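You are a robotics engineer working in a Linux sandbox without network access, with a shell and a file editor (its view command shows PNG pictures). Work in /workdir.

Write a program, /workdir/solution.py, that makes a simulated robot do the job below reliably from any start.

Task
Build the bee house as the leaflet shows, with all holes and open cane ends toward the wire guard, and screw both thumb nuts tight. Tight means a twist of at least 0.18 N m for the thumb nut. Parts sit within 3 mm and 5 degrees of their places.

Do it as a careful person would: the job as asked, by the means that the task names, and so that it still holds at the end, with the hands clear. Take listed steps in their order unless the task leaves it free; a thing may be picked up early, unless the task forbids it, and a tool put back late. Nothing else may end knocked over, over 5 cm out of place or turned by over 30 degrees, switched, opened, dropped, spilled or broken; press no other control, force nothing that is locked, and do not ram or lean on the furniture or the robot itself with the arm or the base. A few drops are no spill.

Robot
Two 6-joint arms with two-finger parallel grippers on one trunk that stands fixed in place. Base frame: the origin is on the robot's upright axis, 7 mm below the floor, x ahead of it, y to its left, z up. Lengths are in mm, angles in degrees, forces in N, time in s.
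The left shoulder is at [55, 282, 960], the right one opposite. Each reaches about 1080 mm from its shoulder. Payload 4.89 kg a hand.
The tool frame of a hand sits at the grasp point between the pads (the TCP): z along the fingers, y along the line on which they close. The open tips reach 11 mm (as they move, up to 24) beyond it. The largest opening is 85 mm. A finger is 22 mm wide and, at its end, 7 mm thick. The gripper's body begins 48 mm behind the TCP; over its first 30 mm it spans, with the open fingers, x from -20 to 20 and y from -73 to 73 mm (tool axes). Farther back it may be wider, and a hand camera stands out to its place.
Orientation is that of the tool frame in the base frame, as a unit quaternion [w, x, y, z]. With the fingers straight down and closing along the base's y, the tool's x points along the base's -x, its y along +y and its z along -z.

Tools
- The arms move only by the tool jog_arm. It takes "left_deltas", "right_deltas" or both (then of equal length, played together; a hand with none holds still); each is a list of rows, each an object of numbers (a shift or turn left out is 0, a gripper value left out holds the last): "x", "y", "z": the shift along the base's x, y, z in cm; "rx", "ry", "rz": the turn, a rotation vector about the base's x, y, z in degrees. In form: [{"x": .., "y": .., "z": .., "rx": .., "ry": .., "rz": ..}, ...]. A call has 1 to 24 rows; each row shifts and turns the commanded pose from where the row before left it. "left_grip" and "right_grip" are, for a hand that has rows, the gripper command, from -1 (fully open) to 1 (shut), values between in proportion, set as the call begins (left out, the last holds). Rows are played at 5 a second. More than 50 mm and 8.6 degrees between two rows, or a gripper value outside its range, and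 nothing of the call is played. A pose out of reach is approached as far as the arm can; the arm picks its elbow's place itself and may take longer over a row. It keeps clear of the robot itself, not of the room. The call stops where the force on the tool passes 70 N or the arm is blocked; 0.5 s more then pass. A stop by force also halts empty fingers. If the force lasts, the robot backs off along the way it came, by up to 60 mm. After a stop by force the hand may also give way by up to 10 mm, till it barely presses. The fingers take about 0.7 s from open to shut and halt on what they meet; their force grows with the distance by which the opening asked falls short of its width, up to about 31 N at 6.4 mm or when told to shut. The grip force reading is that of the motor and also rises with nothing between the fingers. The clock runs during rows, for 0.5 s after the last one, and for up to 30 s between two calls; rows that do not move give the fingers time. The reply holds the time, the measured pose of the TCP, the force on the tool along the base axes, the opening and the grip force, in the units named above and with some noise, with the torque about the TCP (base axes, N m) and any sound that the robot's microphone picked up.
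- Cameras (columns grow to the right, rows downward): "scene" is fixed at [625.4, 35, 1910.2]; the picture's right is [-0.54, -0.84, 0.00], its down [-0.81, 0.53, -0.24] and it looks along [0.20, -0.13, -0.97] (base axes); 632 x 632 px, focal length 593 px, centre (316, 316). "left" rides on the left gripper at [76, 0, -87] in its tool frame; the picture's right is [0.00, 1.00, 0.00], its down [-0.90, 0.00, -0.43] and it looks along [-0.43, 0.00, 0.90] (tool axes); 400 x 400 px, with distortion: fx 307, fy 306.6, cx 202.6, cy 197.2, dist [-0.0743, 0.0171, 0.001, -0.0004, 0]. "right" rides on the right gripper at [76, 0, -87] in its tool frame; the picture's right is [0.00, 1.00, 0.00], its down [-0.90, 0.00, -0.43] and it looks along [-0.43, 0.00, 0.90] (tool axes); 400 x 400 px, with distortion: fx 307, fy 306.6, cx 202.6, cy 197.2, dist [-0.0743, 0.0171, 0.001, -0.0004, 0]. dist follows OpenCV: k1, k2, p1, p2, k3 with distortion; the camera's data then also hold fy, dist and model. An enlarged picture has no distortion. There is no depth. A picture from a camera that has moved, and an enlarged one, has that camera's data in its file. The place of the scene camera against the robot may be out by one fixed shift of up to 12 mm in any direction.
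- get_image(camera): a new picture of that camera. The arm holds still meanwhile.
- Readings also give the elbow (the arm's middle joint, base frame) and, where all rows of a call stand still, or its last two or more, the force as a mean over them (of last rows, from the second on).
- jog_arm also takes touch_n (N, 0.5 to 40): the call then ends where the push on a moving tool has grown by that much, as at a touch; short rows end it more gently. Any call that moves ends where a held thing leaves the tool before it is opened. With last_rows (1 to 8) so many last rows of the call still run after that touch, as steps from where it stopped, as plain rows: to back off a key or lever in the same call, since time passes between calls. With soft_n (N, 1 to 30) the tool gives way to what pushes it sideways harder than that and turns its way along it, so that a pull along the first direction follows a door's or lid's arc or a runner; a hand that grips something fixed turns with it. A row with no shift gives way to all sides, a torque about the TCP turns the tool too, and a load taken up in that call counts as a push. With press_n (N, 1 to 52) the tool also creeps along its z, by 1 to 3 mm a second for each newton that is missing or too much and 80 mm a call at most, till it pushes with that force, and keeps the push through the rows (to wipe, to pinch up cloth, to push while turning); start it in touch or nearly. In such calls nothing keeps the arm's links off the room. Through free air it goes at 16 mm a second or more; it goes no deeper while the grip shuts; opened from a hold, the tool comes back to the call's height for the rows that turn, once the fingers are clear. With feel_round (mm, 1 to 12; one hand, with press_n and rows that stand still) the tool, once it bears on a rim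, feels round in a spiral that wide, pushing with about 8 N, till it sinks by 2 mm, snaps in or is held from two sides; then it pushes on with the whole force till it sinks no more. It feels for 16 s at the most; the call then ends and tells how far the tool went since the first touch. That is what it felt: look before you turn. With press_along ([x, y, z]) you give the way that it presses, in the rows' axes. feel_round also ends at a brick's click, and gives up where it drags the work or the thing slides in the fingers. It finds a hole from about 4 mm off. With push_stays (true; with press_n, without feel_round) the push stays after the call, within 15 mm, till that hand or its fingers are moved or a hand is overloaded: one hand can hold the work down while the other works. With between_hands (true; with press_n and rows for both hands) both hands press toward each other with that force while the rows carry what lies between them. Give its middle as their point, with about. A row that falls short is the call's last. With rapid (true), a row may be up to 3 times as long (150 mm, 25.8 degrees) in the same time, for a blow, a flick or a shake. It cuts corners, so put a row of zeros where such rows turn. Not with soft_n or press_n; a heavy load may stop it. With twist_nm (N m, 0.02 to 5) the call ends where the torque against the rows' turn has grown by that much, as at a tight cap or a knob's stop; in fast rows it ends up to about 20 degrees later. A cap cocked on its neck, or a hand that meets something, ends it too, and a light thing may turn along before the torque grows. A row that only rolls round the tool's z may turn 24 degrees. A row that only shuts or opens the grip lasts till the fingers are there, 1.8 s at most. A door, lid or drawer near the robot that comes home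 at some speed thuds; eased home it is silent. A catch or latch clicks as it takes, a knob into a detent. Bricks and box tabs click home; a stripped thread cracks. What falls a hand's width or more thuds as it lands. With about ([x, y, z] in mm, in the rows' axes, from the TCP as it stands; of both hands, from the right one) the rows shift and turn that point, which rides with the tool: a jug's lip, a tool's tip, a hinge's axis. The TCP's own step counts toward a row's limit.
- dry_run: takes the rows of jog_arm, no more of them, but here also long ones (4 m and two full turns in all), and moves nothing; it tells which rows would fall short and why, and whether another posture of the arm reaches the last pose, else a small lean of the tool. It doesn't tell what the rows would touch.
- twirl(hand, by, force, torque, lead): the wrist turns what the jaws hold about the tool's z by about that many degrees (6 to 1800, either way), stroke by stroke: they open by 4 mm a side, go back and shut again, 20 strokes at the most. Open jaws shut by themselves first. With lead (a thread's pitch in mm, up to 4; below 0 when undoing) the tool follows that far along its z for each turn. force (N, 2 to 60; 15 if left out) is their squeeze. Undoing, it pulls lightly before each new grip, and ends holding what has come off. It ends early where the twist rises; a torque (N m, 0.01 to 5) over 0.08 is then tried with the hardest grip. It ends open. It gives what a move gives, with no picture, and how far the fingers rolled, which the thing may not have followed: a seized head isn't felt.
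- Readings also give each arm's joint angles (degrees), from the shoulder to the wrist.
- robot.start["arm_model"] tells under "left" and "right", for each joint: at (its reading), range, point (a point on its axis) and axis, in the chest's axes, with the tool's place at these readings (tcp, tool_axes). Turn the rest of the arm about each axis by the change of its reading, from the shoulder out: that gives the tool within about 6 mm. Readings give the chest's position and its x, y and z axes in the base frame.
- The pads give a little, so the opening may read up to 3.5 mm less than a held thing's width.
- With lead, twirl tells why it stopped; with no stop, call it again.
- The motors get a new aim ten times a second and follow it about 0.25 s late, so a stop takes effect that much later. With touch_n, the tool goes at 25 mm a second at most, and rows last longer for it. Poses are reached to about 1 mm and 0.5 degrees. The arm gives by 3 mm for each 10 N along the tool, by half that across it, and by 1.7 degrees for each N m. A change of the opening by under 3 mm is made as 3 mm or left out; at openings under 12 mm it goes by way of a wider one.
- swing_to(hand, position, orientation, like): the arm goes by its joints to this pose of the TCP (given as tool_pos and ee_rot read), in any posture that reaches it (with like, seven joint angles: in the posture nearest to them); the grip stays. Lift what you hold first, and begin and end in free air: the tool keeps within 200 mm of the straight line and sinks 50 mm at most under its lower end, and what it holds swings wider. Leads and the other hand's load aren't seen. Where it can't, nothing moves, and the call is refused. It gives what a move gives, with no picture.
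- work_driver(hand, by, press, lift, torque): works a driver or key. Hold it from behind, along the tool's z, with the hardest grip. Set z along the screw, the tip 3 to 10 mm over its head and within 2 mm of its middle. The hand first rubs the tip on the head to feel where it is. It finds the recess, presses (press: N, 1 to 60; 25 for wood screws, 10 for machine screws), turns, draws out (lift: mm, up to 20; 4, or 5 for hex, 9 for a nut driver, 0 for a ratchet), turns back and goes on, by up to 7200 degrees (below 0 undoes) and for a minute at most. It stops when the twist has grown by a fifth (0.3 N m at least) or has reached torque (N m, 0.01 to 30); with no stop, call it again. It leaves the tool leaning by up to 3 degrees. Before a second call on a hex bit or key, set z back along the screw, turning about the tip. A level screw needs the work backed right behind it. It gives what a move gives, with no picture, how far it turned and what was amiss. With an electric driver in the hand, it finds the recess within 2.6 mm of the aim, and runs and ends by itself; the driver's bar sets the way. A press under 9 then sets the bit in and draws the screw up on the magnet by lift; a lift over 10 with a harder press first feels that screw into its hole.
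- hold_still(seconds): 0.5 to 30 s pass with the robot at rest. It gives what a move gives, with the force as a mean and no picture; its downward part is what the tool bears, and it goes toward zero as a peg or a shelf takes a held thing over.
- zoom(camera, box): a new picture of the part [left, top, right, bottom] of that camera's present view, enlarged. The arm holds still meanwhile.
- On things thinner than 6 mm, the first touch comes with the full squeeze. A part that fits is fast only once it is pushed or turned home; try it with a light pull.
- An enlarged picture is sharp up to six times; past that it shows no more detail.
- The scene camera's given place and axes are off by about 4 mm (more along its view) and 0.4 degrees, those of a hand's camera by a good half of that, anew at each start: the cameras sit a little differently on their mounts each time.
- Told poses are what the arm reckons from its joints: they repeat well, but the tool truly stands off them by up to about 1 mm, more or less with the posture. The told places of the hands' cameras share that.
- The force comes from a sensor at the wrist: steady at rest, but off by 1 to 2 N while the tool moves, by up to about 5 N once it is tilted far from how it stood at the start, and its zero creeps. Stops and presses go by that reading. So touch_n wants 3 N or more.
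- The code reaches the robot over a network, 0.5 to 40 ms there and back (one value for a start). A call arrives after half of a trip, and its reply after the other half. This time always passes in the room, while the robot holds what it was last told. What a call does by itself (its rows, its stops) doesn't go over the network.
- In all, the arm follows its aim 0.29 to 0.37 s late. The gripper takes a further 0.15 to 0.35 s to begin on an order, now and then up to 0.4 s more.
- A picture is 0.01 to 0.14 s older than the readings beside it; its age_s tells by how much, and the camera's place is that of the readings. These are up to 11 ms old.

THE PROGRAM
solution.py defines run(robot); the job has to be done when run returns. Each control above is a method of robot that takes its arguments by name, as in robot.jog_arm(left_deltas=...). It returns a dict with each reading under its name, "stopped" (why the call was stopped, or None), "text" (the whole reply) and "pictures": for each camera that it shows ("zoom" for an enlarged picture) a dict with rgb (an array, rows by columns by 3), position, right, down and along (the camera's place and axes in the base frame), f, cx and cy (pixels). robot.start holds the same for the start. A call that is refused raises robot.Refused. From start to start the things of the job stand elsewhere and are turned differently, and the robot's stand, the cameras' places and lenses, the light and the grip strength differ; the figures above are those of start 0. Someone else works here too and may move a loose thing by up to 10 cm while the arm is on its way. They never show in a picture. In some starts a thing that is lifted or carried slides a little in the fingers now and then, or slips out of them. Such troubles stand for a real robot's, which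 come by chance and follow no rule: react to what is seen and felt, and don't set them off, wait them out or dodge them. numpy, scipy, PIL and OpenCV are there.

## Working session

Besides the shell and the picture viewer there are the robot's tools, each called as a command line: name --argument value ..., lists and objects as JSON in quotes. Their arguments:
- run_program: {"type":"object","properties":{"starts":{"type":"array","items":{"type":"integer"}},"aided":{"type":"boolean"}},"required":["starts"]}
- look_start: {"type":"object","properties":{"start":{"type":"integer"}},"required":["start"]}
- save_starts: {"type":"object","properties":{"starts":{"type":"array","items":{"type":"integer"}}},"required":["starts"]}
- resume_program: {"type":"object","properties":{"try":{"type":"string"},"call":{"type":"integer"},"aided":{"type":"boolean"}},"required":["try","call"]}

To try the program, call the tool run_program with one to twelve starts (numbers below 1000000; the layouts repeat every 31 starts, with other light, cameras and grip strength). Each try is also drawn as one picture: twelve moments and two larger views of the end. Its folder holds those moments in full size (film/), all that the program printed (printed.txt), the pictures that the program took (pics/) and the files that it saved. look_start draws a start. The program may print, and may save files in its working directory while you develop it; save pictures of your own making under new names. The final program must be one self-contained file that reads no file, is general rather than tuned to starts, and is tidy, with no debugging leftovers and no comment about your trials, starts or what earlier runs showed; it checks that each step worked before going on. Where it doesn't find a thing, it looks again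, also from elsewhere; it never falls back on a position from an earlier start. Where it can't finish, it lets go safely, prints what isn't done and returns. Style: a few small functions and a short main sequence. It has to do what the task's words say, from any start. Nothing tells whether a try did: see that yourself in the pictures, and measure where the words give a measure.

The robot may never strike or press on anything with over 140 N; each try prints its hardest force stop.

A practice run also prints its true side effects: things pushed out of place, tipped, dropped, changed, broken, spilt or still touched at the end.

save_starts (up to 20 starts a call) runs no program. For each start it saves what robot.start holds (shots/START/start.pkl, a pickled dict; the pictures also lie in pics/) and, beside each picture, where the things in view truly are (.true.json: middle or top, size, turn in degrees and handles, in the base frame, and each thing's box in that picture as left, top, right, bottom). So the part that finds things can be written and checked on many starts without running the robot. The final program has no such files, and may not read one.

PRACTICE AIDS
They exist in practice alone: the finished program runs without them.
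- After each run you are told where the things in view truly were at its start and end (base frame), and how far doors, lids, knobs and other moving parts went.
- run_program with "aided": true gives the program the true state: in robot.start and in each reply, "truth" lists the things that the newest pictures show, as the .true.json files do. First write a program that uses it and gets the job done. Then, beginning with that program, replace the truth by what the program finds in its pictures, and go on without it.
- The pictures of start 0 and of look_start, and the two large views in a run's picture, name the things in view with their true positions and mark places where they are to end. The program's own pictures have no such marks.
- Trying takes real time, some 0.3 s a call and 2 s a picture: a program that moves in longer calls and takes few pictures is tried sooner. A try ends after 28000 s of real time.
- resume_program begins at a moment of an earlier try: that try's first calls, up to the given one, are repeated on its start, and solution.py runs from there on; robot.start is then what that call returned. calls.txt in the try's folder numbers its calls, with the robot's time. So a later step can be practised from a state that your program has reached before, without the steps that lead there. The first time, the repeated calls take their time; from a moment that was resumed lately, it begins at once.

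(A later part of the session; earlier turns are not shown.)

```bash
cd /workdir && cat src/55_survey.py
```

```text
# -------------------------------------------------------------------------------------- survey

def overviews(bench, place=None):
    """More and more pictures of the table: round a place, of all of it, then from the hands."""
    for points in [None] if place is None else [np.array([place, [*place[:2], bench.table]]), None]:
        bench.park()
        yield bench.look(bench.scene, points, 190)
    posts = grid((540, 740), range(-600, 601, 240), [bench.table + 350])
    for post in posts if place is None else posts[np.argsort(norm(posts + [130, 0, 0] - place, axis=1))]:
        arm = min(bench.arms, key=lambda arm: norm(post - arm.shoulder))
        bench.park(arm)
        bench.travel(arm, arm.drawn_in(shift(*post) @ DOWN), 85)
        yield bench.look(arm.camera)


def either_way(bench, views, things, spread):
    """Search for the things as they stand and as their double; keep the better and return its merit."""
    def rated(merit):
        return merit * (spread is not ANYHOW or bench.supports(first)), first.T

    first, found = things[0], []
    for T in first.T @ first.doubles:
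        put(things, T)
        found.append(rated(search_freely(views, things) if spread is ANYHOW else search_near(views, things, spread)))
    found += [rated(refined(views, things, T @ double, spread)[0]) for _, T in found for double in first.doubles[1:]]
    note('either', np.array([m for m, _ in found]))
    return keep_best(things, found)


def inspect(bench, thing, arms, spread=ON_TABLE, least=FOUND):
    """Measure a roughly known thing from near by.  Returns the views, or none if it isn't there."""
    lot, depth = bench.lot(thing), thing.T[:3, 1]
    slant, margin = 0.6 if thing.kind == "block" else 0.4, 50 if spread is ANYHOW else 35
    weight = 8 * (1 - abs(depth[2])) * (thing.kind in ("tray", "block", "cane", "panel") or thing is bench.stand)
    try:
        views = [bench.view_from_hand(lot, arms, lambda sight: -3 * sight[2] - weight * abs(abs(sight @ depth) - slant), margin)]
        if spread is ANYHOW:
            first = unit(thing.middle - views[0].T[:3, 3])
            views.append(bench.view_from_hand(lot, [views[0].camera.arm], lambda sight: -12 * abs(sight @ first - 0.75), margin))
    except Trouble:
        return []
    for view in views:
        view.ignore([other for other in bench.obstacles(*lot) if spread is ANYHOW])
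    merit = either_way(bench, views, lot, spread)
    note('inspect', thing.name, views[0].camera.name, round(merit, 2), step_between(shift(z=bench.table), thing.T), bench.supports(thing))
    return views if merit > least else []


def sightings(bench, thing, view, yaw):
    """The poses in which the view may show the thing, the likeliest first."""
    lot, loose = bench.lot(thing), thing in bench.parts
    view.ignore(bench.obstacles(*lot))
    found = [(search_table(view, lot, turn(z=yaw) @ rest, bench.table, stacked) - 0.05 * stacked, thing.T)
             for stacked in {False, loose} for rest in thing.rests]
    note('FIND', thing.name, view.camera.name, *[f"{m:.2f} {step_between(shift(z=bench.table), T).round().astype(int)}" for m, T in found])
    return [T for merit, T in sorted(found, key=lambda guess: -guess[0])[:3] if merit > FOUND / 2]


def find(bench, thing):
    """Find a thing that is not where it should be, however it lies."""
    lot, last = bench.lot(thing), thing.T
    spread = ANYHOW if thing in bench.parts else ON_TABLE
    for count, view in enumerate(overviews(bench, thing.middle if thing.middle[2] > bench.table else None)):
        for T in sightings(bench, thing, view, bearing(last[:3, 0])):
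            put(lot, T)
            if inspect(bench, thing, bench.arms, spread, max(FOUND, SURE - 0.06 * count)):
                return
        put(lot, NOWHERE)
    put(lot, last)
    raise Trouble(f"the {thing.name} can't be found")


def locate(bench, thing):
    """Measure a thing anew, wherever it is."""
    before, least = thing.T, SURE if thing in bench.parts else FOUND
    if not (bench.supports(thing) and inspect(bench, thing, bench.arms, least=least)):
        put(bench.lot(thing), before)
        find(bench, thing)


def find_table_edge(bench, y):
    """The table's top behind its front edge, where that passes y."""
    def colours(inward):
        pixels = view.pixels(points + inward * lines[:, None, :3, 0])[0].astype("f4")
        return np.log(10 + cv2.remap(view.image, pixels, None, cv2.INTER_LINEAR, borderMode=cv2.BORDER_REPLICATE))

    strip = body(Shape([box(-110, 60, -110, 110, 0, 1)]), shift(bench.area.low[0], y, bench.table))
    view = bench.view_from_hand([strip], bench.arms, lambda sight: -9 * norm(sight - [0.35, 0, -0.94]), 40)
    lines = np.array([strip.T @ shift(x) @ turn(z=yaw) for x in range(-140, 100) for yaw in np.arange(-15, 15, 0.5)])
    points = lines[:, None, :3, 3] + np.arange(-120, 121, 8)[:, None] * lines[:, None, :3, 1]
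    inside = colours(2)
    contrast = np.minimum(*(norm(colours(far) - inside, axis=2) for far in (-2, -25))) - norm(colours(15) - inside, axis=2)
    merits = np.clip(contrast, 0, 0.6).mean(1)
    note('edge', merits.max(), step_between(np.eye(4), lines[merits.argmax()]), bench.area.low[0])
    if merits.max() < 0.12:
        raise Trouble("the table's edge can't be found")
    return body(Shape([box(0, 900, -900, 900, -40, 0)]), lines[merits.argmax()])


def fill_holders(bench):
    """Assume canes in the rack and panels in the stand, to search for each lot as a whole."""
    for cane, nest in zip(bench.of_kind("cane"), (-3, -1, 1, 3, -4, -2, 0, 2, 4)):
        cane.holder, cane.T = bench.rack, shift(RACK_PITCH * nest, 0, 6 + cane.shape.high[2])
    for panel, side in zip(bench.of_kind("panel"), SIDES):
        panel.holder, panel.T = bench.stand, shift(0, 22 * side, 6)


def sort_canes(bench, views):
    """Find in which nest of the rack each cane lies, and which way round.  Returns those not there."""
    nests, canes = set(range(-4, 5)), bench.of_kind("cane")
    for cane in canes:
        cane.T = NOWHERE
    for cane in canes:
        poses = [bench.rack.T @ shift(RACK_PITCH * nest, 0, 6 + cane.shape.high[2]) @ turn(z=yaw) for nest in nests for yaw in (0, 180)]
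        merit = best_guess(views, [cane], guesses(views, [cane], poses, grid(range(-3, 4), range(-4, 5, 2)), 1.5), ON_TABLE / 4, FINE)
        note(cane.name, round(merit, 2), step_between(np.eye(4), inv(bench.rack.T) @ cane.T))
        if merit > FOUND:
            nests.discard(round((inv(bench.rack.T) @ cane.T)[0, 3] / RACK_PITCH))
        else:
            cane.holder, cane.T = None, NOWHERE
    return [cane for cane in canes if not cane.holder]


def calibrate_on_pads(arm):
    """Find where the hand's camera sits from how it sees its own finger pads."""
    pairs, shifts = [], grid(*[range(-10, 11)] * 3)
    for width in (20, 50, 85):
        arm.grip(width)
        pads = body(pad_shape(arm.width), arm.T)
        pairs.append((View(arm.camera.picture(corners_of([pads]), 9), arm.camera, []), pads))
    score = sum(edge_score(view, placed_edges(pads.T, Sight(view, pads).edges), shifts, 1.5) for view, pads in pairs)
    arm.camera.T = arm.camera.T @ shift(*-shifts[score.argmax()] @ pairs[0][0].T[:3, :3])
    fit(pairs, [([arm.camera], None, np.repeat([1, 0.1], 3))], (0.7, 0.5, 0.4))
    return pairs


def calibrate_hand(bench, arm):
    """Find how the hand's camera is mounted.  Returns the table's height as this hand sees it."""
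    for thing in sorted(bench.of_kind("tray", "roof", "floor"), key=lambda thing: norm(thing.middle - arm.shoulder)):
        bench.view_from_hand([thing], [arm], lambda sight: 0, 60)
        pairs = calibrate_on_pads(arm)
        if views := inspect(bench, thing, [arm], AT_ANY_HEIGHT):
            views += [bench.view_from_hand([thing], [arm], lambda sight: 3 * min(0.5, side * sight[1]), 12) for side in SIDES]
            freedoms = [([arm.camera], None, np.repeat([1, 0.3], 3)), ([thing], shift(*thing.middle), AT_ANY_HEIGHT)]
            fit(pairs + [(view, thing) for view in views], freedoms, CLOSE)
            note('mount', arm.name, step_between(np.eye(4), arm.camera.T), [round(merit_of([view], [thing]), 2) for view in views], thing.T[2, 3])
            if all(Sight(view, thing).hits().mean() > 0.65 for view in views):
                return thing.T[2, 3]
    raise Trouble(f"the {arm.name} hand's camera could not be calibrated")


def calibrate_scene(bench):
    """Find how the scene camera is mounted from the things that the hands have measured."""
    view, things, true = next(overviews(bench)), bench.of_kind("floor", "roof", "tray", "block"), bench.floor.T
    search_near([view], things, np.repeat([10, 0.5], 3))
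    bench.scene.T = inv(view.told) @ true @ inv(bench.floor.T) @ view.T
    put(things, true)
    fit(product([view], things), [([bench.scene], None, np.repeat([10, 0.5], 3))], COARSE)
    search_near([view], [bench.leaflet])
    note('scene', step_between(np.eye(4), bench.scene.T), merit_of([view], things))


def spot_all(bench, things):
    """Find roughly where the things stand, from as many overviews as that takes."""
    missing = list(things)
    for view in overviews(bench):
        for thing in list(missing):
            merit = search_table(view, bench.lot(thing), thing.rests[0], bench.table)
            note('coarse', view.camera.name, thing.name, round(merit, 2))
            if merit > FOUND:
                view.ignore(bench.lot(thing))
                missing.remove(thing)
            else:
                put(bench.lot(thing), NOWHERE)
        if not missing:
            return
    raise Trouble(f"the {missing[0].name} can't be found")


def survey(bench):
    """Draw the arms back, find everything from above and measure it from the hands."""
    for arm in bench.arms:
        over_home = shift(z=max(0, arm.T[2, 3] - arm.home[2, 3])) @ arm.home
        arm.move(line(arm.aim, over_home) + line(over_home, arm.home))
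    fill_holders(bench)
    things = [*bench.of_kind("roof", "floor"), bench.rack, *bench.of_kind("tray"), bench.stand, *bench.of_kind("block", "nut")]
    spot_all(bench, [bench.leaflet, *things])
    bench.table = np.mean([calibrate_hand(bench, arm) for arm in bench.arms])
    for thing in (bench.leaflet, *things):
        put(bench.lot(thing), shift(z=bench.table - thing.T[2, 3]) @ thing.T)
    seen = {thing: inspect(bench, thing, bench.arms) for thing in sorted(things, key=lambda thing: thing.T[1, 3])}
    lost = [thing for thing in things if not seen[thing]]
    for thing in lost:
        put(bench.lot(thing), NOWHERE)
    for thing in lost:
        find(bench, thing)
    calibrate_scene(bench)
    for cane in sort_canes(bench, seen[bench.rack] or inspect(bench, bench.rack, bench.arms)):
        find(bench, cane)
    bench.mark_area()
```

```bash
cd /workdir && cat src/60_plan.py
```

```text
# ------------------------------------------------------------------------------------ planning

PICK_RISE, HOVER = 45.0, 14.0  # how far a part is lifted from its rest, and held over the house
PANEL_DROP, CLAMP_GAP, NUT_STROKE, RELAY_COST = 15.0, 6.0, 72.0, 10.0


class Grasp:
    """A tool pose G in a part's frame, the part's width there and how awkward the hold is."""

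    def __init__(self, G, width, cost=0.0):
        self.G, self.width, self.opening, self.cost = G, width, max(13, width + 4), cost


def grasp_at(tips, facing, lean, width, cost):
    """The grasp with the fingers' lowest corners beside tips, leaning about the line they close on."""
    corner = 11 * np.sin(np.radians(lean))
    G = shift(*tips) @ turn(z=facing) @ DOWN @ shift(corner, 0, -abs(corner)) @ turn(y=lean) @ shift(z=-tip_of(width))
    return Grasp(G, width, cost + (lean / 25) ** 2)


def pinches(part):
    """Where the finger tips may go: (place, bearing of the pads' faces, width, cost)."""
    top = part.shape.high[2]
    if part.kind == "tray":
        return [((s * ROD_X, y, max(10, top - 22)), 90, 22, abs(y) / 30) for s in SIDES for y in range(-36, 37, 12)]
    if part.kind == "block":
        return [((0, y, 11), 90, 52, abs(y) / 25) for y in range(-30, 31, 10)]
    if part.kind == "cane":
        return [((0, y, -0.75 * top), 90, 2 * top, abs(y) / 25) for y in range(-27, 28, 9)]
    if part.kind == "panel":
        return [((x, 0, top - 18), 0, 9, abs(x) / 20) for x in range(-50, 51, 25)]
    if part.kind == "roof":
        return [((x, 0, 29.5), 0, 30, (x / 22) ** 2) for x in range(-45, 46, 15)]
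    if part.kind == "nut":
        return [((0, 0, 3.5), facing, 27.7, 0) for facing in range(0, 180, 15)]
    return [((x, s * 69.2, FLOOR_TOP - 6), 0, 11.6, abs(x) / 80) for s in SIDES for x in range(-70, 71, 35)]


def tipping_grasps(part, rest, other):
    """Slanting grasps in which a quarter turn of the hand takes a small part from one rest to the other."""
    half, downs = (part.shape.high - part.shape.low) / 2, -rest[2, :3] - other[2, :3]
    closing = np.cross(rest[2, :3], other[2, :3])
    tips, width = part.shape.middle + downs * np.minimum(30 - half, half - 9), 2 * half @ abs(closing)
    return [Grasp(pointing(tips, tips + downs, side * closing) @ turn(y=lean) @ shift(z=-tip_of(width)), width, 4)
            for side in SIDES for lean in (-10, 0, 10) if 1 < width < 70]


@lru_cache(None)
def grasps_of(part):
    grasps = [grasp_at(tips, facing + flip, lean, width, cost)
              for (tips, facing, width, cost), flip, lean in product(pinches(part), (0, 180), range(-48, 49, 12))]
    itself = body(part.shape, np.eye(4))
    return [g for g in grasps if part.kind == "floor" or gap_between(body(hand_shape(round(g.opening)), g.G), itself, 1) >= 1]


def entry_height(part):
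    """How far above its seat a part is clear of what it has to go over or between."""
    if part.kind in ("tray", "roof", "nut"):
        return ROD_TOP - part.seat[2, 3]
    return {"block": 36, "cane": 24, "panel": 112}[part.kind]


@lru_cache(None)
def seat_grasps(bench, part):
    """The grasps that leave the fingers room in the house, each with its cost there."""
    house = [body(other.shape, other.seat) for other in bench.parts[:bench.parts.index(part)]]
    rods, seat, costs = body(bench.floor.shape, np.eye(4)), shift(z=PANEL_DROP * (part.kind == "panel")) @ part.seat, {}
    for grasp in grasps_of(part):
        hand = body(hand_shape(round(grasp.opening)), seat @ grasp.G)
        to_rods = gap_between(rods, hand, 8)
        if to_rods > 3 and clearance([hand], house, 0.2) >= 0.2:
            costs[grasp] = (8 - to_rods) / 3
    return costs


def strain(arm, poses, rise):
    """The cost of taking tool poses and rising from them; infinite where the arm can't."""
    spare = np.minimum(arm.spare_reach(poses), arm.spare_reach(shift(z=rise) @ poses))
    return np.where(spare > 0, 12 / (6 + abs(spare)) + (arm.spin_of(poses) / 160) ** 2, np.inf)


def seat_strain(arm, part, grasp, floors):
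    """The cost of seating a part with a grasp, for poses of the floor."""
    return strain(arm, floors @ (part.seat @ grasp.G), entry_height(part) + HOVER)


def turning_strain(arm, nut, grasp, floors):
    """The cost of screwing a nut down with a grasp, for poses of the floor."""
    return np.max([seat_strain(arm, nut, Grasp(turn(z=s * NUT_STROKE / 2) @ grasp.G, 0), floors) for s in (-1, 0, 1)], axis=0)


def holds(bench, thing, grasps):
    """The ways to take hold of a thing where it rests, as {(arm, grasp): (cost, tool pose)}."""
    obstacles, found = bench.obstacles(thing), {}
    poses = thing.T @ np.array(thing.twins) @ np.array([grasp.G for grasp in grasps])[:, None]
    for arm in bench.arms:
        for grasp, options, costs in zip(grasps, poses, strain(arm, poses, PICK_RISE)):
            for k in np.argsort(costs)[:np.isfinite(costs).sum()]:
                rooms = (bench.room(arm, shift(z=z) @ options[k], grasp.opening, obstacles, far=1.2) for z in (0, 22, PICK_RISE))
                if (room := next(rooms)) > 0.2 and min(rooms) > 0.2:
                    found[arm, grasp] = costs[k] + grasp.cost + 3 * (1.2 - room), options[k]
                    break
    return found


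def direct_way(bench, part):
    """The best way to take the part or its like straight to its seat: (like, arm, grasp, tool pose)."""
    ways, in_house = [], seat_grasps(bench, part)
    for like in bench.parts[bench.parts.index(part):]:
        if like is part or like.name == part.name and like.holder is part.holder is bench.rack:
            ways += [(cost + in_house[grasp] + seat_strain(arm, part, grasp, bench.floor.T), like, arm, grasp, T)
                     for (arm, grasp), (cost, T) in holds(bench, like, in_house).items()]
    for cost, like, arm, grasp, T in sorted(ways, key=lambda way: way[0]):
        seated = bench.floor.T @ part.seat @ grasp.G
        ends = shift(z=PICK_RISE) @ T, shift(z=entry_height(part) + HOVER) @ seated
        if (cost < np.inf and bench.room(arm, seated, grasp.opening, bench.obstacles(like, *bench.house), far=8) >= 8
                and clearance(arm.bodies(seated)[1:], bench.house, 1) >= 1
                and bench.route(arm, *ends, grasp.width, bench.obstacles(like), (part, grasp.G))):
            note('direct', part.name, arm.name, round(cost, 1), step_between(DOWN, grasp.G))
            return like, arm, grasp, T
    return None


def free_spots(bench, thing, poses, margin):
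    """Those poses at which the thing is on the table and clear of everything else."""
    obstacles = bench.obstacles(*bench.lot(thing))
    return np.array([bench.area.distance(placed(T, thing.shape.corners) * [1, 1, 0]).max() < 0.1
                     and clearance([body(thing.shape, T)], obstacles, margin) >= margin for T in poses], bool)


def relay_way(bench, part, rest, legs):
    """Where the part can be put down at rest by a hold of the first leg, and taken by one of the second.

    A leg is {(arm, grasp): (cost, ...)}.  Returns (arm, grasp, spot), or None."""
    places = grid(np.arange(500, 1100, 30), np.arange(-720, 721, 30), [bench.table])
    spots = np.array([shift(*place) @ turn(z=47 * k + yaw) @ rest for k, place in enumerate(places) for yaw in (0, 90, 180, 270)])
    spots = spots[free_spots(bench, part, spots, 12)]
    costs = [np.reshape([cost + strain(arm, spots @ grasp.G, PICK_RISE) for (arm, grasp), (cost, *_) in leg.items()],
                        (len(leg), len(spots))) for leg in legs]
    totals = sum(leg.min(0, initial=np.inf) for leg in costs)
    for k in np.argsort(totals)[:np.isfinite(totals).sum()]:
        chosen = [list(leg)[leg_costs[:, k].argmin()] for leg, leg_costs in zip(legs, costs)]
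        if all(bench.room(arm, shift(z=14) @ spots[k] @ grasp.G, grasp.opening, bench.obstacles(part), far=10) >= 10 for arm, grasp in chosen):
            note('relay', part.name, [arm.name for arm, _ in chosen], round(totals[k], 1), step_between(np.eye(4), spots[k]))
            return *chosen[0], spots[k]
    return None


def rest_of(part):
    """The rest that is nearest to how the part lies now."""
    return min(part.rests, key=lambda rest: norm((part.T @ part.twins - rest)[:, 2, :3], axis=1).min())


def relays(bench, part):
    """The relays that bring a part nearer to being seated, the most useful first: (rest, first holds, next holds)."""
    upright, lying = part.rests[0], rest_of(part)
    seating = {(arm, grasp): [grasp.cost + cost + seat_strain(arm, part, grasp, bench.floor.T)]
               for arm in bench.arms for grasp, cost in seat_grasps(bench, part).items()}
    yield upright, holds(bench, part, grasps_of(part) + tipping_grasps(part, lying, upright)), seating
    for rest in part.rests[1:]:
        if (first := tipping_grasps(part, lying, rest)) and (second := tipping_grasps(part, rest, upright)):
            yield rest, holds(bench, part, first), {hold: [0] for hold in product(bench.arms, second)}


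def building_costs(bench, floors):
    """For poses of the floor, what it costs to bring all the parts there."""
    total = 0
    for part in bench.parts:
        pickups, effort = holds(bench, part, seat_grasps(bench, part)), turning_strain if part.kind == "nut" else seat_strain
        total += np.min([cost + pickups.get((arm, grasp), [RELAY_COST + grasp.cost])[0] + effort(arm, part, grasp, floors)
                         for arm in bench.arms for grasp, cost in seat_grasps(bench, part).items()], axis=0)
    return total


def sliding_way(bench, thing, steps, costs, ways):
    """The cheapest of the steps by which one of the holds can slide the thing: (index, arm, grasp)."""
    others = bench.obstacles(*bench.lot(thing))
    least = min(5, clearance([thing], others, 7) - 2)
    for k in np.argsort(costs)[:np.isfinite(costs).sum()]:
        path = [moved(thing.T, part * steps[k]) for part in np.linspace(1, 0.1, 10)]
        if not steps[k].any():
            return k, None, None
        if free_spots(bench, thing, path[:1], 5)[0] and all(clearance([body(thing.shape, T)], others, 5) >= least for T in path):
            ends = {hold: path @ (inv(thing.T) @ T) for hold, (_, T) in ways.items()}
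            totals = {hold: ways[hold][0] + strain(hold[0], end, PICK_RISE).max() for hold, end in ends.items()}
            for arm, grasp in sorted(totals, key=totals.get):
                if totals[arm, grasp] < np.inf and all(bench.room(arm, T, grasp.opening, others, far=2) >= 2 for T in ends[arm, grasp]):
                    return k, arm, grasp
    raise Trouble(f"there is no way to bring the {thing.name} within reach")


def floor_way(bench):
    """Where the floor is best built on: (its step, its pose with the front chosen, arm, grasp, tool pose)."""
    floor, ways = bench.floor, holds(bench, bench.floor, grasps_of(bench.floor))
    steps = np.array(list(product(range(-88, 12, 11), range(-88, 89, 22), [0], [0], [0], np.arange(-84, 85, 12).repeat(2))), float)
    poses = np.array([moved(floor.T, step) @ turn(z=180 * k) for k, step in enumerate(steps)])
    usable = free_spots(bench, floor, poses, 5) | ~steps.any(1)
    steps, poses = steps[usable], poses[usable]
    size = np.maximum(norm(steps[:, :2], axis=1) / 45, abs(steps[:, 5]) / 25)
    costs = building_costs(bench, poses) + 3 * size + 12 * (size > 0) + 40 * (size > 1)
    k, arm, grasp = sliding_way(bench, floor, steps, costs, ways)
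    note('floor', steps[k], costs[k])
    return steps[k], poses[k], arm, grasp, arm and ways[arm, grasp][1]


def hook_way(bench, roof):
    """How open fingers behind its ridge can pull the roof within reach: (its step, arm, grasp, tool pose)."""
    arm = min(bench.arms, key=lambda arm: norm(roof.middle - arm.shoulder))
    far = np.sign((roof.middle - arm.shoulder) @ roof.T[:3, 1])
    hooks = [grasp_at((0, 34 * far, 29), facing, lean, 60, 0) for facing in (90, 270) for lean in range(-42, 43, 6)]
    ways = {(arm, hook): (hook.cost + strain(arm, roof.T @ hook.G, PICK_RISE), roof.T @ hook.G) for hook in hooks
            if bench.room(arm, roof.T @ hook.G, hook.opening, bench.obstacles(), far=0.5) >= 0.5}
    pulls = np.arange(10, 200, 5.0)
    steps = np.outer(pulls, np.r_[-far * roof.T[:3, 1], 0, 0, 0])
    poses = np.array([moved(roof.T, step) for step in steps])
    costs = np.min([grasp.cost + strain(arm, poses @ grasp.G, PICK_RISE) for grasp in grasps_of(roof)], axis=0) + pulls / 50
    k, arm, hook = sliding_way(bench, roof, steps, costs, ways)
    note('hook', pulls[k], costs[k], step_between(DOWN, hook.G))
    return steps[k], arm, hook, ways[arm, hook][1]


def raised(T, angle):
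    """The pose of a flat panel after it has been turned up about its lower edge."""
    return T @ shift(y=-4.5) @ turn(x=-angle) @ shift(y=4.5)


def clamps(bench):
    """The ways for shut fingers to press on both ends of a flat panel, as {arm: tool pose in its frame}."""
    return [{arm: shift(end * PANEL_END, lean / 14, PANEL_TOP - 12) @ turn(x=lean - 90) @ turn(z=90 + 90 * end) @ DOWN
             @ turn(y=-8) @ shift(11, 0, -tip_of(0)) for arm, end in zip(bench.arms, (side, -side))}
            for side in SIDES for lean in range(18, 49, 6)]


def raising_strain(clamp, poses):
    """The cost of turning up a flat panel with a clamp, for poses of the panel."""
    costs = sum(strain(arm, raised(poses, angle) @ G, PICK_RISE) for arm, G in clamp.items() for angle in (0, 30, 60, 90))
    return np.where(poses[..., 2, 1] > 0.999, costs / 4, np.inf)


def raising_way(bench, panel):
    """How both hands can stand up a flat panel where it lies: (its pose or a twin's, clamp), or None."""
    def clear(T, clamp):
        poses = [(arm, T @ G @ shift(CLAMP_GAP, 0, -3)) for arm, G in clamp.items()]
        return (all(bench.room(arm, pose, 0, bench.obstacles(panel), far=2) >= 2 for arm, pose in poses)
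                and clearance(*(arm.bodies(pose, 0) for arm, pose in poses), 10) >= 10)

    for T, clamp in sorted(product(panel.T @ panel.twins, clamps(bench)), key=lambda way: raising_strain(way[1], way[0])):
        if raising_strain(clamp, T) < np.inf and all(clear(raised(T, angle), clamp) for angle in range(0, 91, 15)):
            return T, clamp
    return None


def press_grasps(part):
    """Holds in which the finger tips bear on top of a part, however it lies."""
    column = part.middle + np.outer(range(-20, 50), UP)
    top = max(column[part.shape.distance(placed(inv(part.T), column)) < 1], key=lambda point: point[2], default=part.middle)
    width = 70 if part.kind in ("panel", "tray") else 0
    grasps = [grasp_at(top, facing, lean, width, 0) for facing in range(0, 360, 30) for lean in range(-48, 49, 16)]
    return [Grasp(inv(part.T) @ g.G, width - 4, g.cost) for g in grasps
            if gap_between(body(hand_shape(width), shift(z=4) @ g.G), part, 1) >= 1]


def dragging_way(bench, part):
    """How fingers that bear on a part can drag it to a better place: (its step, arm, grasp, tool pose)."""
    flat = part.kind == "panel"
    yaws = range(-165, 180, 15) if flat else [0]
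    steps = np.array(list(product(range(-300, 151, 30), range(-360, 361, 30), [0], [0], [0], yaws)), float)
    poses = np.array([moved(part.T, step) for step in steps])
    if flat:
        level = [np.array([shift(*T[:2, 3], bench.table) @ turn(z=bearing(T[:3, 0])) @ part.rests[1] for T in poses @ twin])
                 for twin in part.twins if (part.T @ twin)[2, 1] > 0]
        costs = np.min([raising_strain(clamp, twins) for clamp in clamps(bench) for twins in level], axis=0)
    else:
        costs = np.min([abs(norm(poses[:, :2, 3] - arm.shoulder[:2], axis=1) - 720) for arm in bench.arms], axis=0) / 30
    size = norm((poses - part.T)[:, :3] @ [*part.shape.middle, 1], axis=1) + 2 * abs(steps[:, 5])
    ways = holds(bench, part, press_grasps(part))
    k, arm, grasp = sliding_way(bench, part, steps, np.where(size > 40, costs + size / 100, np.inf), ways)
    note('drag', part.name, arm.name, steps[k], costs[k])
    return steps[k], arm, grasp, ways[arm, grasp][1]


def turning_way(bench, nut):
    """The best hold for screwing a nut down: (arm, grasp)."""
    costs = {(arm, grasp): grasp.cost + turning_strain(arm, nut, grasp, bench.floor.T)
             for arm in bench.arms for grasp in seat_grasps(bench, nut)}
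    for arm, grasp in sorted(costs, key=costs.get):
        poses = np.array([bench.floor.T @ nut.seat @ turn(z=s * NUT_STROKE) @ grasp.G for s in np.linspace(-0.5, 0.5, 7)])
        if (arm.spare_reach(poses) > 0).all() and all(bench.room(arm, T, 40, bench.obstacles(nut), far=1) >= 1 for T in poses):
            note('turning', arm.name, costs[arm, grasp], step_between(DOWN, grasp.G))
            return arm, grasp
    raise Trouble("the thumb nut is out of reach")
```

```bash
cd /workdir && cat src/70_skills.py src/80_main.py
```

```text
# -------------------------------------------------------------------------------------- skills

AT_REST = np.array([3, 3, 0.5, 0.1, 0.1, 2])
WIDE = ("tray", "roof")  # once in the hand, these hide the house
THREAD = 6.6  # how far over its seat a nut meets the thread
TIGHT = 0.21  # N m, with room to spare over the 0.18 asked for
NUDGES = [(0, 0, 0), (0, 0, 0), (0, 1.1, 0), (0, -1.1, 0), (0, 0, 0.7), (0, 0, -0.7), (1.2, 0, 0), (-1.2, 0, 0),
          (0, 2.1, 0), (0, -2.1, 0)]  # x, y and turn by which a seat is felt for, one after the other


def recheck(views, part, firm, loose, poses, shifts):
    """Fit a part firmly where it should be, or loosely elsewhere if that is clearly better.  Returns the merit."""
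    merit, T = refined(views, [part], part.T, firm, CLOSE)
    other = best_guess(views, [part], guesses(views, [part], poses, shifts, 2.5), loose, FINE) if merit < 0.85 else 0
    note('recheck', part.name, round(merit, 2), round(other, 2), step_between(np.eye(4), inv(T) @ part.T))
    if other < merit + 0.12:
        part.T = T
    return max(merit, other)


def confirm(views, things):
    """Correct the pose of things at rest by the views."""
    before = things[0].T
    merit, _ = refined(views, things, before, AT_REST)
    note('confirm', things[0].name, round(merit, 2), step_between(before, things[0].T))
    if merit < FOUND:
        put(things, before)
        raise Trouble(f"the {things[0].name} is not where it was")


def reach_for(bench, thing, arm, grasp, T):
    """Look at the thing once more from just above the tool pose, then bring the fingers down beside it."""
    G, obstacles = inv(thing.T) @ T, bench.obstacles(thing)
    opening = next((w for w in grasp.opening + np.array([10, 6, 3]) if thing.kind not in ("floor", "tray")
                    and bench.room(arm, T, w, obstacles, far=1) >= 1), grasp.opening)
    bench.park(arm)
    bench.travel(arm, shift(z=PICK_RISE) @ T, opening)
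    confirm([bench.look(arm.camera, corners_of([thing]))], bench.lot(thing))
    arm.settle(shift(z=24) @ thing.T @ G)
    if arm.lower(24) > 2:
        raise Trouble(f"the fingers met something at the {thing.name}")


def pinch(arm, thing, grasp):
    arm.grip(0)
    note('gripped', arm.width, arm.force, arm.torque)
    if not -4 < arm.width - grasp.width < 2:
        raise Trouble(f"the fingers missed the {thing.name}")


def pick(bench, part, arm, grasp, T):
    part.T = T @ inv(grasp.G)
    reach_for(bench, part, arm, grasp, T)
    pinch(arm, part, grasp)
    error = step_between(np.eye(4), inv(part.T @ grasp.G) @ arm.T) * [1, 0, 1, 0, 1, 0]  # the jaws have centred the part
    arm.held, arm.grasp, part.holder, part.source = part, grasp.G @ moved(np.eye(4), error), None, part.T
    arm.rise(PICK_RISE)


def set_down(bench, arm, spot):
    bench.travel(arm, arm.drawn_in(shift(z=PICK_RISE) @ spot @ arm.grasp))
    arm.settle(shift(z=30) @ spot @ arm.grasp)
    arm.lower(33, 4)
    arm.let_go(arm.width + 14, PICK_RISE)


def slide(bench, thing, arm, step):
    """Slide a thing over the table with the fingers that are at it, and see where it ends."""
    path = line(thing.T, moved(thing.T, step), 6)
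    arm.move([T @ inv(thing.T) @ arm.T for T in path])
    put(bench.lot(thing), path[-1])
    arm.let_go(0, PICK_RISE)
    locate(bench, thing)


def drag(bench, part):
    """Drag a part under the finger tips.  They go in small circles meanwhile, so that it turns with them."""
    step, arm, grasp, T = dragging_way(bench, part)
    reach_for(bench, part, arm, grasp, T)
    count = 8 * int(1 + max(norm(step[:2]) / 60, abs(step[5]) / 12))
    radius = 8 * (step[5] != 0)
    path = [shift(*(radius * (turn(z=45 * k) - UPRIGHT)[:2, 0])) @ moved(part.T, step * k / count) for k in range(1, count + 1)]
    arm.rub([T @ inv(part.T) @ arm.aim for T in path])
    part.T = path[-1]
    locate(bench, part)


def stand_up(bench, panel, T, clamp):
    """Clamp a flat panel between the hands and turn it up about its lower edge."""
    def paths(angles, gaps):
        return {arm: [raised(T, angle) @ G @ shift(gap) for angle, gap in product(angles, gaps)] for arm, G in clamp.items()}

    bench.park()
    for arm, (pose,) in paths([0], [CLAMP_GAP]).items():
        bench.travel(arm, shift(z=PICK_RISE) @ pose, 0)
        if arm.lower(PICK_RISE) > 3:
            raise Trouble(f"the fingers met something at the {panel.name}")
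    bench.jog_both(paths([0] * 6 + [*range(6, 91, 6)] + [90] * 3, [CLAMP_GAP]), press_n=10, between_hands=True)
    panel.T = raised(T, 90)
    _shot(bench)
    bench.jog_both(paths([90], [-2, -1, 0, 1, 2, 4, 8, 12]))
    for arm in clamp:
        arm.rise(PICK_RISE)
    locate(bench, panel)


def place_floor(bench, floor):
    """Choose the house's front, and slide the floor if some seat is out of reach otherwise."""
    step, pose, arm, grasp, T = floor_way(bench)
    floor.T = moved(pose, -step)
    if arm:
        reach_for(bench, floor, arm, grasp, T)
        pinch(arm, floor, grasp)
        slide(bench, floor, arm, step)


def bring_near(bench, part):
    """Move a part that no hand can take straight to its seat."""
    for rest, *legs in relays(bench, part):
        if legs[0] and (relay := relay_way(bench, part, rest, legs)):
            arm, grasp, spot = relay
            pick(bench, part, arm, grasp, legs[0][arm, grasp][1])
            return set_down(bench, arm, spot)
    if part.kind == "panel" and (way := raising_way(bench, part)):
        stand_up(bench, part, *way)
    elif part.kind == "roof":
        step, arm, hook, T = hook_way(bench, part)
        reach_for(bench, part, arm, hook, T)
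        slide(bench, part, arm, step)
    else:
        drag(bench, part)


def fetch(bench, part):
    """Pick up the part in a hold with which it can be seated.  Returns the arm."""
    for _ in range(5):
        if way := direct_way(bench, part):
            like, arm, grasp, T = way
            like.T, part.T = part.T, like.T
            if part.kind in WIDE:
                bench.park(arm)
                bench.travel(arm, shift(z=entry_height(part) + HOVER) @ seat_of(bench, part) @ grasp.G, 85)
                confirm([bench.look(arm.camera, corners_of(bench.house))], bench.house)
            pick(bench, part, arm, grasp, T)
            return arm
        bring_near(bench, part)
    raise Trouble(f"the {part.name} stays out of reach")


def side_view(bench, arm):
    """The other hand's view of a held panel, which the holding hand sees only edge on."""
    panel, other = arm.held, next(other for other in bench.arms if other is not arm)
    view = bench.view_from_hand([panel, *bench.house], [other], lambda sight: 9 * min(0.75, abs(sight @ panel.T[:3, 1])), 15)
    bench.park()
    view.camera = copy(view.camera)
    fit(product([view], bench.house), [([view.camera], None, np.repeat([2, 0.1], 3))], COARSE)
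    return view


def measure_in_hand(bench, arm):
    """See how the part sits in the fingers and where the house stands under it."""
    part, across = arm.held, abs(arm.grasp[:3, 1])
    view = bench.look(arm.camera, corners_of([part]))
    drift = 0.15 if part.kind == "cane" else 3
    firm = np.r_[0.15 + 0.4 * (1 - across), 0.3, 0.3, 0.3]
    loose = np.r_[0.15 + [drift, drift, 3] * (1 - across), 0.3 + 4 * across]
    poses = [arm.T @ shift(z=15) @ turn(y=swing) @ shift(z=-15) @ inv(arm.grasp) for swing in range(-40, 41, 2)]
    shifts = grid(drift * np.linspace(-2.5, 2.5, 15), [0], range(-26, 9)) @ np.array([unit(np.cross(arm.T[:3, 1], UP)), 0 * UP, UP])
    merit = recheck([side_view(bench, arm) if part.kind == "panel" else view], part, firm, loose, poses, shifts)
    arm.grasp = inv(part.T) @ arm.T
    if merit < FOUND:
        raise Trouble(f"the {part.name} does not sit right in the fingers")
    if part.kind not in WIDE:
        confirm([view, bench.look(arm.camera, corners_of(bench.house))], bench.house)


def seat_of(bench, part):
    """Where the part belongs; a filler goes by its tray, which has some play on the rods."""
    trays = [tray for tray in bench.parts[:bench.parts.index(part)] if tray.kind == "tray"]
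    return (trays[-1].T @ inv(trays[-1].seat) if part.kind in ("block", "cane") else bench.floor.T) @ part.seat


def lower_in(bench, arm, seat):
    """Lower the held part straight onto its seat.  Returns whether it got there."""
    entry, rest = entry_height(arm.held) + 4, THREAD * (arm.held.kind == "nut")
    arm.settle(shift(z=entry) @ seat @ arm.grasp)
    return arm.lower(entry - rest + 2, 7) < 4


def tip_in(bench, arm, seat):
    """Dip one corner of the held panel into its slot and slide it to the end; let go, the rest follows."""
    def pose(side, height):
        return seat @ shift(side * (PANEL_END - 7), 0, height) @ turn(y=5 * side) @ shift(-side * PANEL_END) @ arm.grasp

    def ease(side):
        room = bench.room(arm, pose(side, 7), arm.width, bench.obstacles(*bench.house))
        inside = bench.room(arm, pose(side, 7), 13, bench.house, far=2)
        return min(room, 10 * inside, arm.spare_reach(pose(side, entry))) - side * arm.grasp[0, 3] / 50

    entry = entry_height(arm.held) + 6
    side = max(SIDES, key=ease)
    arm.move(line(arm.aim, pose(side, entry), 20))
    if arm.lower(entry - 18, 7) > 2:
        return False
    arm.settle(pose(side, 18))
    unloaded = arm.torque
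    arm.lower(11, 7)
    note('dipped', side, arm.torque - unloaded)
    if norm(arm.torque - unloaded) > 0.13:
        return False
    arm.jog(line(arm.aim, shift(*10.5 * side * seat[:3, 0]) @ arm.aim, 2))
    note('slid', arm.torque - unloaded, arm.force)
    return True


def insert(bench, arm):
    """Bring the held part over its seat and put it in by feel."""
    part = arm.held
    over = shift(z=entry_height(part) + HOVER + 15)
    bench.travel(arm, arm.drawn_in(over @ seat_of(bench, part) @ arm.grasp))
    for x, y, yaw in NUDGES:
        measure_in_hand(bench, arm)
        seat = seat_of(bench, part) @ shift(x, y) @ turn(z=yaw)
        T = shift(z=PANEL_DROP * (part.kind == "panel")) @ seat @ arm.grasp
        if arm.spare_reach(shift(z=entry_height(part)) @ T) < -5 or bench.room(arm, T, arm.width, bench.obstacles(), far=0.1) < -1.5:
            raise Trouble(f"the {part.name} has shifted too far in the fingers")
        if (tip_in if part.kind == "panel" else lower_in)(bench, arm, seat):
            return
        note('BLOCKED', part.name, x, y, yaw, step_between(seat_of(bench, part), part.T))
        arm.rise((over @ seat @ arm.grasp)[2, 3] - arm.T[2, 3])
    raise Trouble(f"the {part.name} does not go into its place")


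def feel_top(bench, arm, panel):
    """Take the height of the panel under the hand by touching it with shut fingers."""
    def tips():
        return corners_of(arm.bodies()[:1])[:, 2].min()

    arm.grip(0)
    arm.lower(tips() - panel.T[2, 3] - PANEL_TOP + 5)
    panel.T = shift(z=tips() - PANEL_TOP - panel.T[2, 3]) @ panel.T
    arm.rise(PICK_RISE)


def look_at_seat(bench, arm, part):
    """See how the part under the hand has come to rest."""
    views = [bench.look(arm.camera, corners_of(things)) for things in ([part], bench.house)]
    if part.kind != "roof":
        refined(views, bench.house + [part], bench.floor.T, AT_REST)
    if part.kind not in ("block", "cane"):
        refined(views, [part], part.T, AT_REST / 6, CLOSE)
    elif recheck(views[:1], part, AT_REST / 6, AT_REST, [part.T], np.outer(np.arange(-9, 10), part.T[:3, 1])) < FOUND:
        raise Trouble(f"the {part.name} is not seen in its place")


def is_seated(bench, part):
    error = min((step_between(part.seat, inv(bench.floor.T) @ T) for T in part.T @ part.twins), key=norm)
    if part.kind == "nut":
        error = np.r_[error[:2], error[2] - np.clip(error[2], 0, THREAD), error[3:5] / 2, 0]
    note('seated?', part.name, error)
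    return norm(error[:3]) < (3.8 if part.kind == "panel" else 2.5) and norm(error[3:]) < 3.5


def install(bench, part):
    """Put a part in its place, unless it is there already."""
    if not is_seated(bench, part):
        arm = fetch(bench, part)
        insert(bench, arm)
        arm.let_go(max(13, arm.width + 5), max(PICK_RISE, entry_height(part) * (part.kind == "tray")))
        part.T = shift(z=THREAD * (part.kind == "nut")) @ seat_of(bench, part)
        (feel_top if part.kind == "panel" else look_at_seat)(bench, arm, part)
        if not is_seated(bench, part):
            raise Trouble(f"the {part.name} does not sit right")
    part.holder = bench.floor


def stroke(arm, nut, grasp):
    """Turn the nut by one swing of the hand, and follow it down.  Returns whether it stood against the full twist."""
    def twist():
        return (arm.torque + np.cross(arm.T[:3, 3] - nut.T[:3, 3], arm.force) / 1000)[2]

    def swing():
        return bearing((inv(nut.T) @ arm.aim @ inv(grasp.G))[:3, 0])

    def arc(end):
        return [nut.T @ turn(z=yaw) @ grasp.G for yaw in np.linspace(swing(), end, 2 + int(abs(end - swing()) / 6))[1:]]

    arm.move(arc(NUT_STROKE / 2))
    pinch(arm, nut, grasp)
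    if stopped := arm.jog(arc(-NUT_STROKE / 2), twist_nm=TIGHT + 0.05):
        note('stopped', round(swing()), round(twist(), 2))
        arm.jog(arc(max(swing() - 16, -NUT_STROKE / 2)))  # a stop lets the hand spring back
    loaded, load = twist(), arm.force
    arm.grip(grasp.width + 10)
    note('stroke', round(swing()), round(loaded - twist(), 2), load - arm.force, nut.T[:3, 3])
    nut.T = shift(*0.05 * (load - arm.force)[:2], (swing() - NUT_STROKE / 2) / 360) @ nut.T
    return bool(stopped) or loaded - twist() > TIGHT


def tighten(bench, nut):
    """Screw a nut down its rod till it has stood against the full twist three times."""
    install(bench, nut)
    arm, grasp = turning_way(bench, nut)
    nut.T = shift(*nut.T[:3, 3]) @ turn(z=bearing(bench.floor.T[:3, 0]))
    reach_for(bench, nut, arm, grasp, nut.T @ grasp.G)
    tight = 0
    for _ in range(45):
        tight += stroke(arm, nut, grasp)
        nut.T = shift(z=max(0, seat_of(bench, nut)[2, 3] - nut.T[2, 3])) @ nut.T
        if tight == 3:
            return arm.rise(PICK_RISE)
    raise Trouble("the thumb nut does not get tight")


# ------------------------------------------------------------------------------------- the job

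def empty_hands(bench):
    """Put down what a hand holds, and lift the hands off whatever they are at."""
    for arm in bench.arms:
        if arm.held:
            relay = relay_way(bench, arm.held, rest_of(arm.held), [{(arm, Grasp(arm.grasp, arm.width)): [0]}])
            set_down(bench, arm, relay[2] if relay else arm.held.source)
        elif not arm.at_home:
            arm.let_go(0, PICK_RISE)


def recover(bench, thing):
    """Free the hands and find out anew where the house, the thing and its holder are."""
    empty_hands(bench)
    holder, thing.holder = thing.holder, None
    for other in {bench.floor, holder or bench.floor}:
        locate(bench, other)
    if thing in bench.parts:
        locate(bench, thing)


def persist(bench, step, thing):
    """Do a step, and start it over where it goes wrong."""
    for attempt in range(6):
        try:
            if attempt:
                recover(bench, thing)
            return step(bench, thing)
        except Trouble as trouble:
            print(f"At the {thing.name}: {trouble}.")
            note('TROUBLE', thing.name, trouble, thing.middle)
    raise Trouble(f"every attempt at the {thing.name} failed")


def run(robot):
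    bench = Bench(robot)
    nuts = bench.of_kind("nut")
    steps = [(place_floor, bench.floor), *product([install], bench.parts), *product([tighten], nuts + nuts[:1])]
    try:
        survey(bench)
        while steps:
            persist(bench, *steps[0])
            steps.pop(0)
        bench.park()
        print("The bee house is built and both thumb nuts are tight.")
    except (Trouble, robot.Refused) as trouble:
        print(f"Stopping, as {trouble}. Not done:", ", ".join(f"{step.__name__} {thing.name}" for step, thing in steps))
        with suppress(Trouble, robot.Refused):
            empty_hands(bench)
            bench.park()
```

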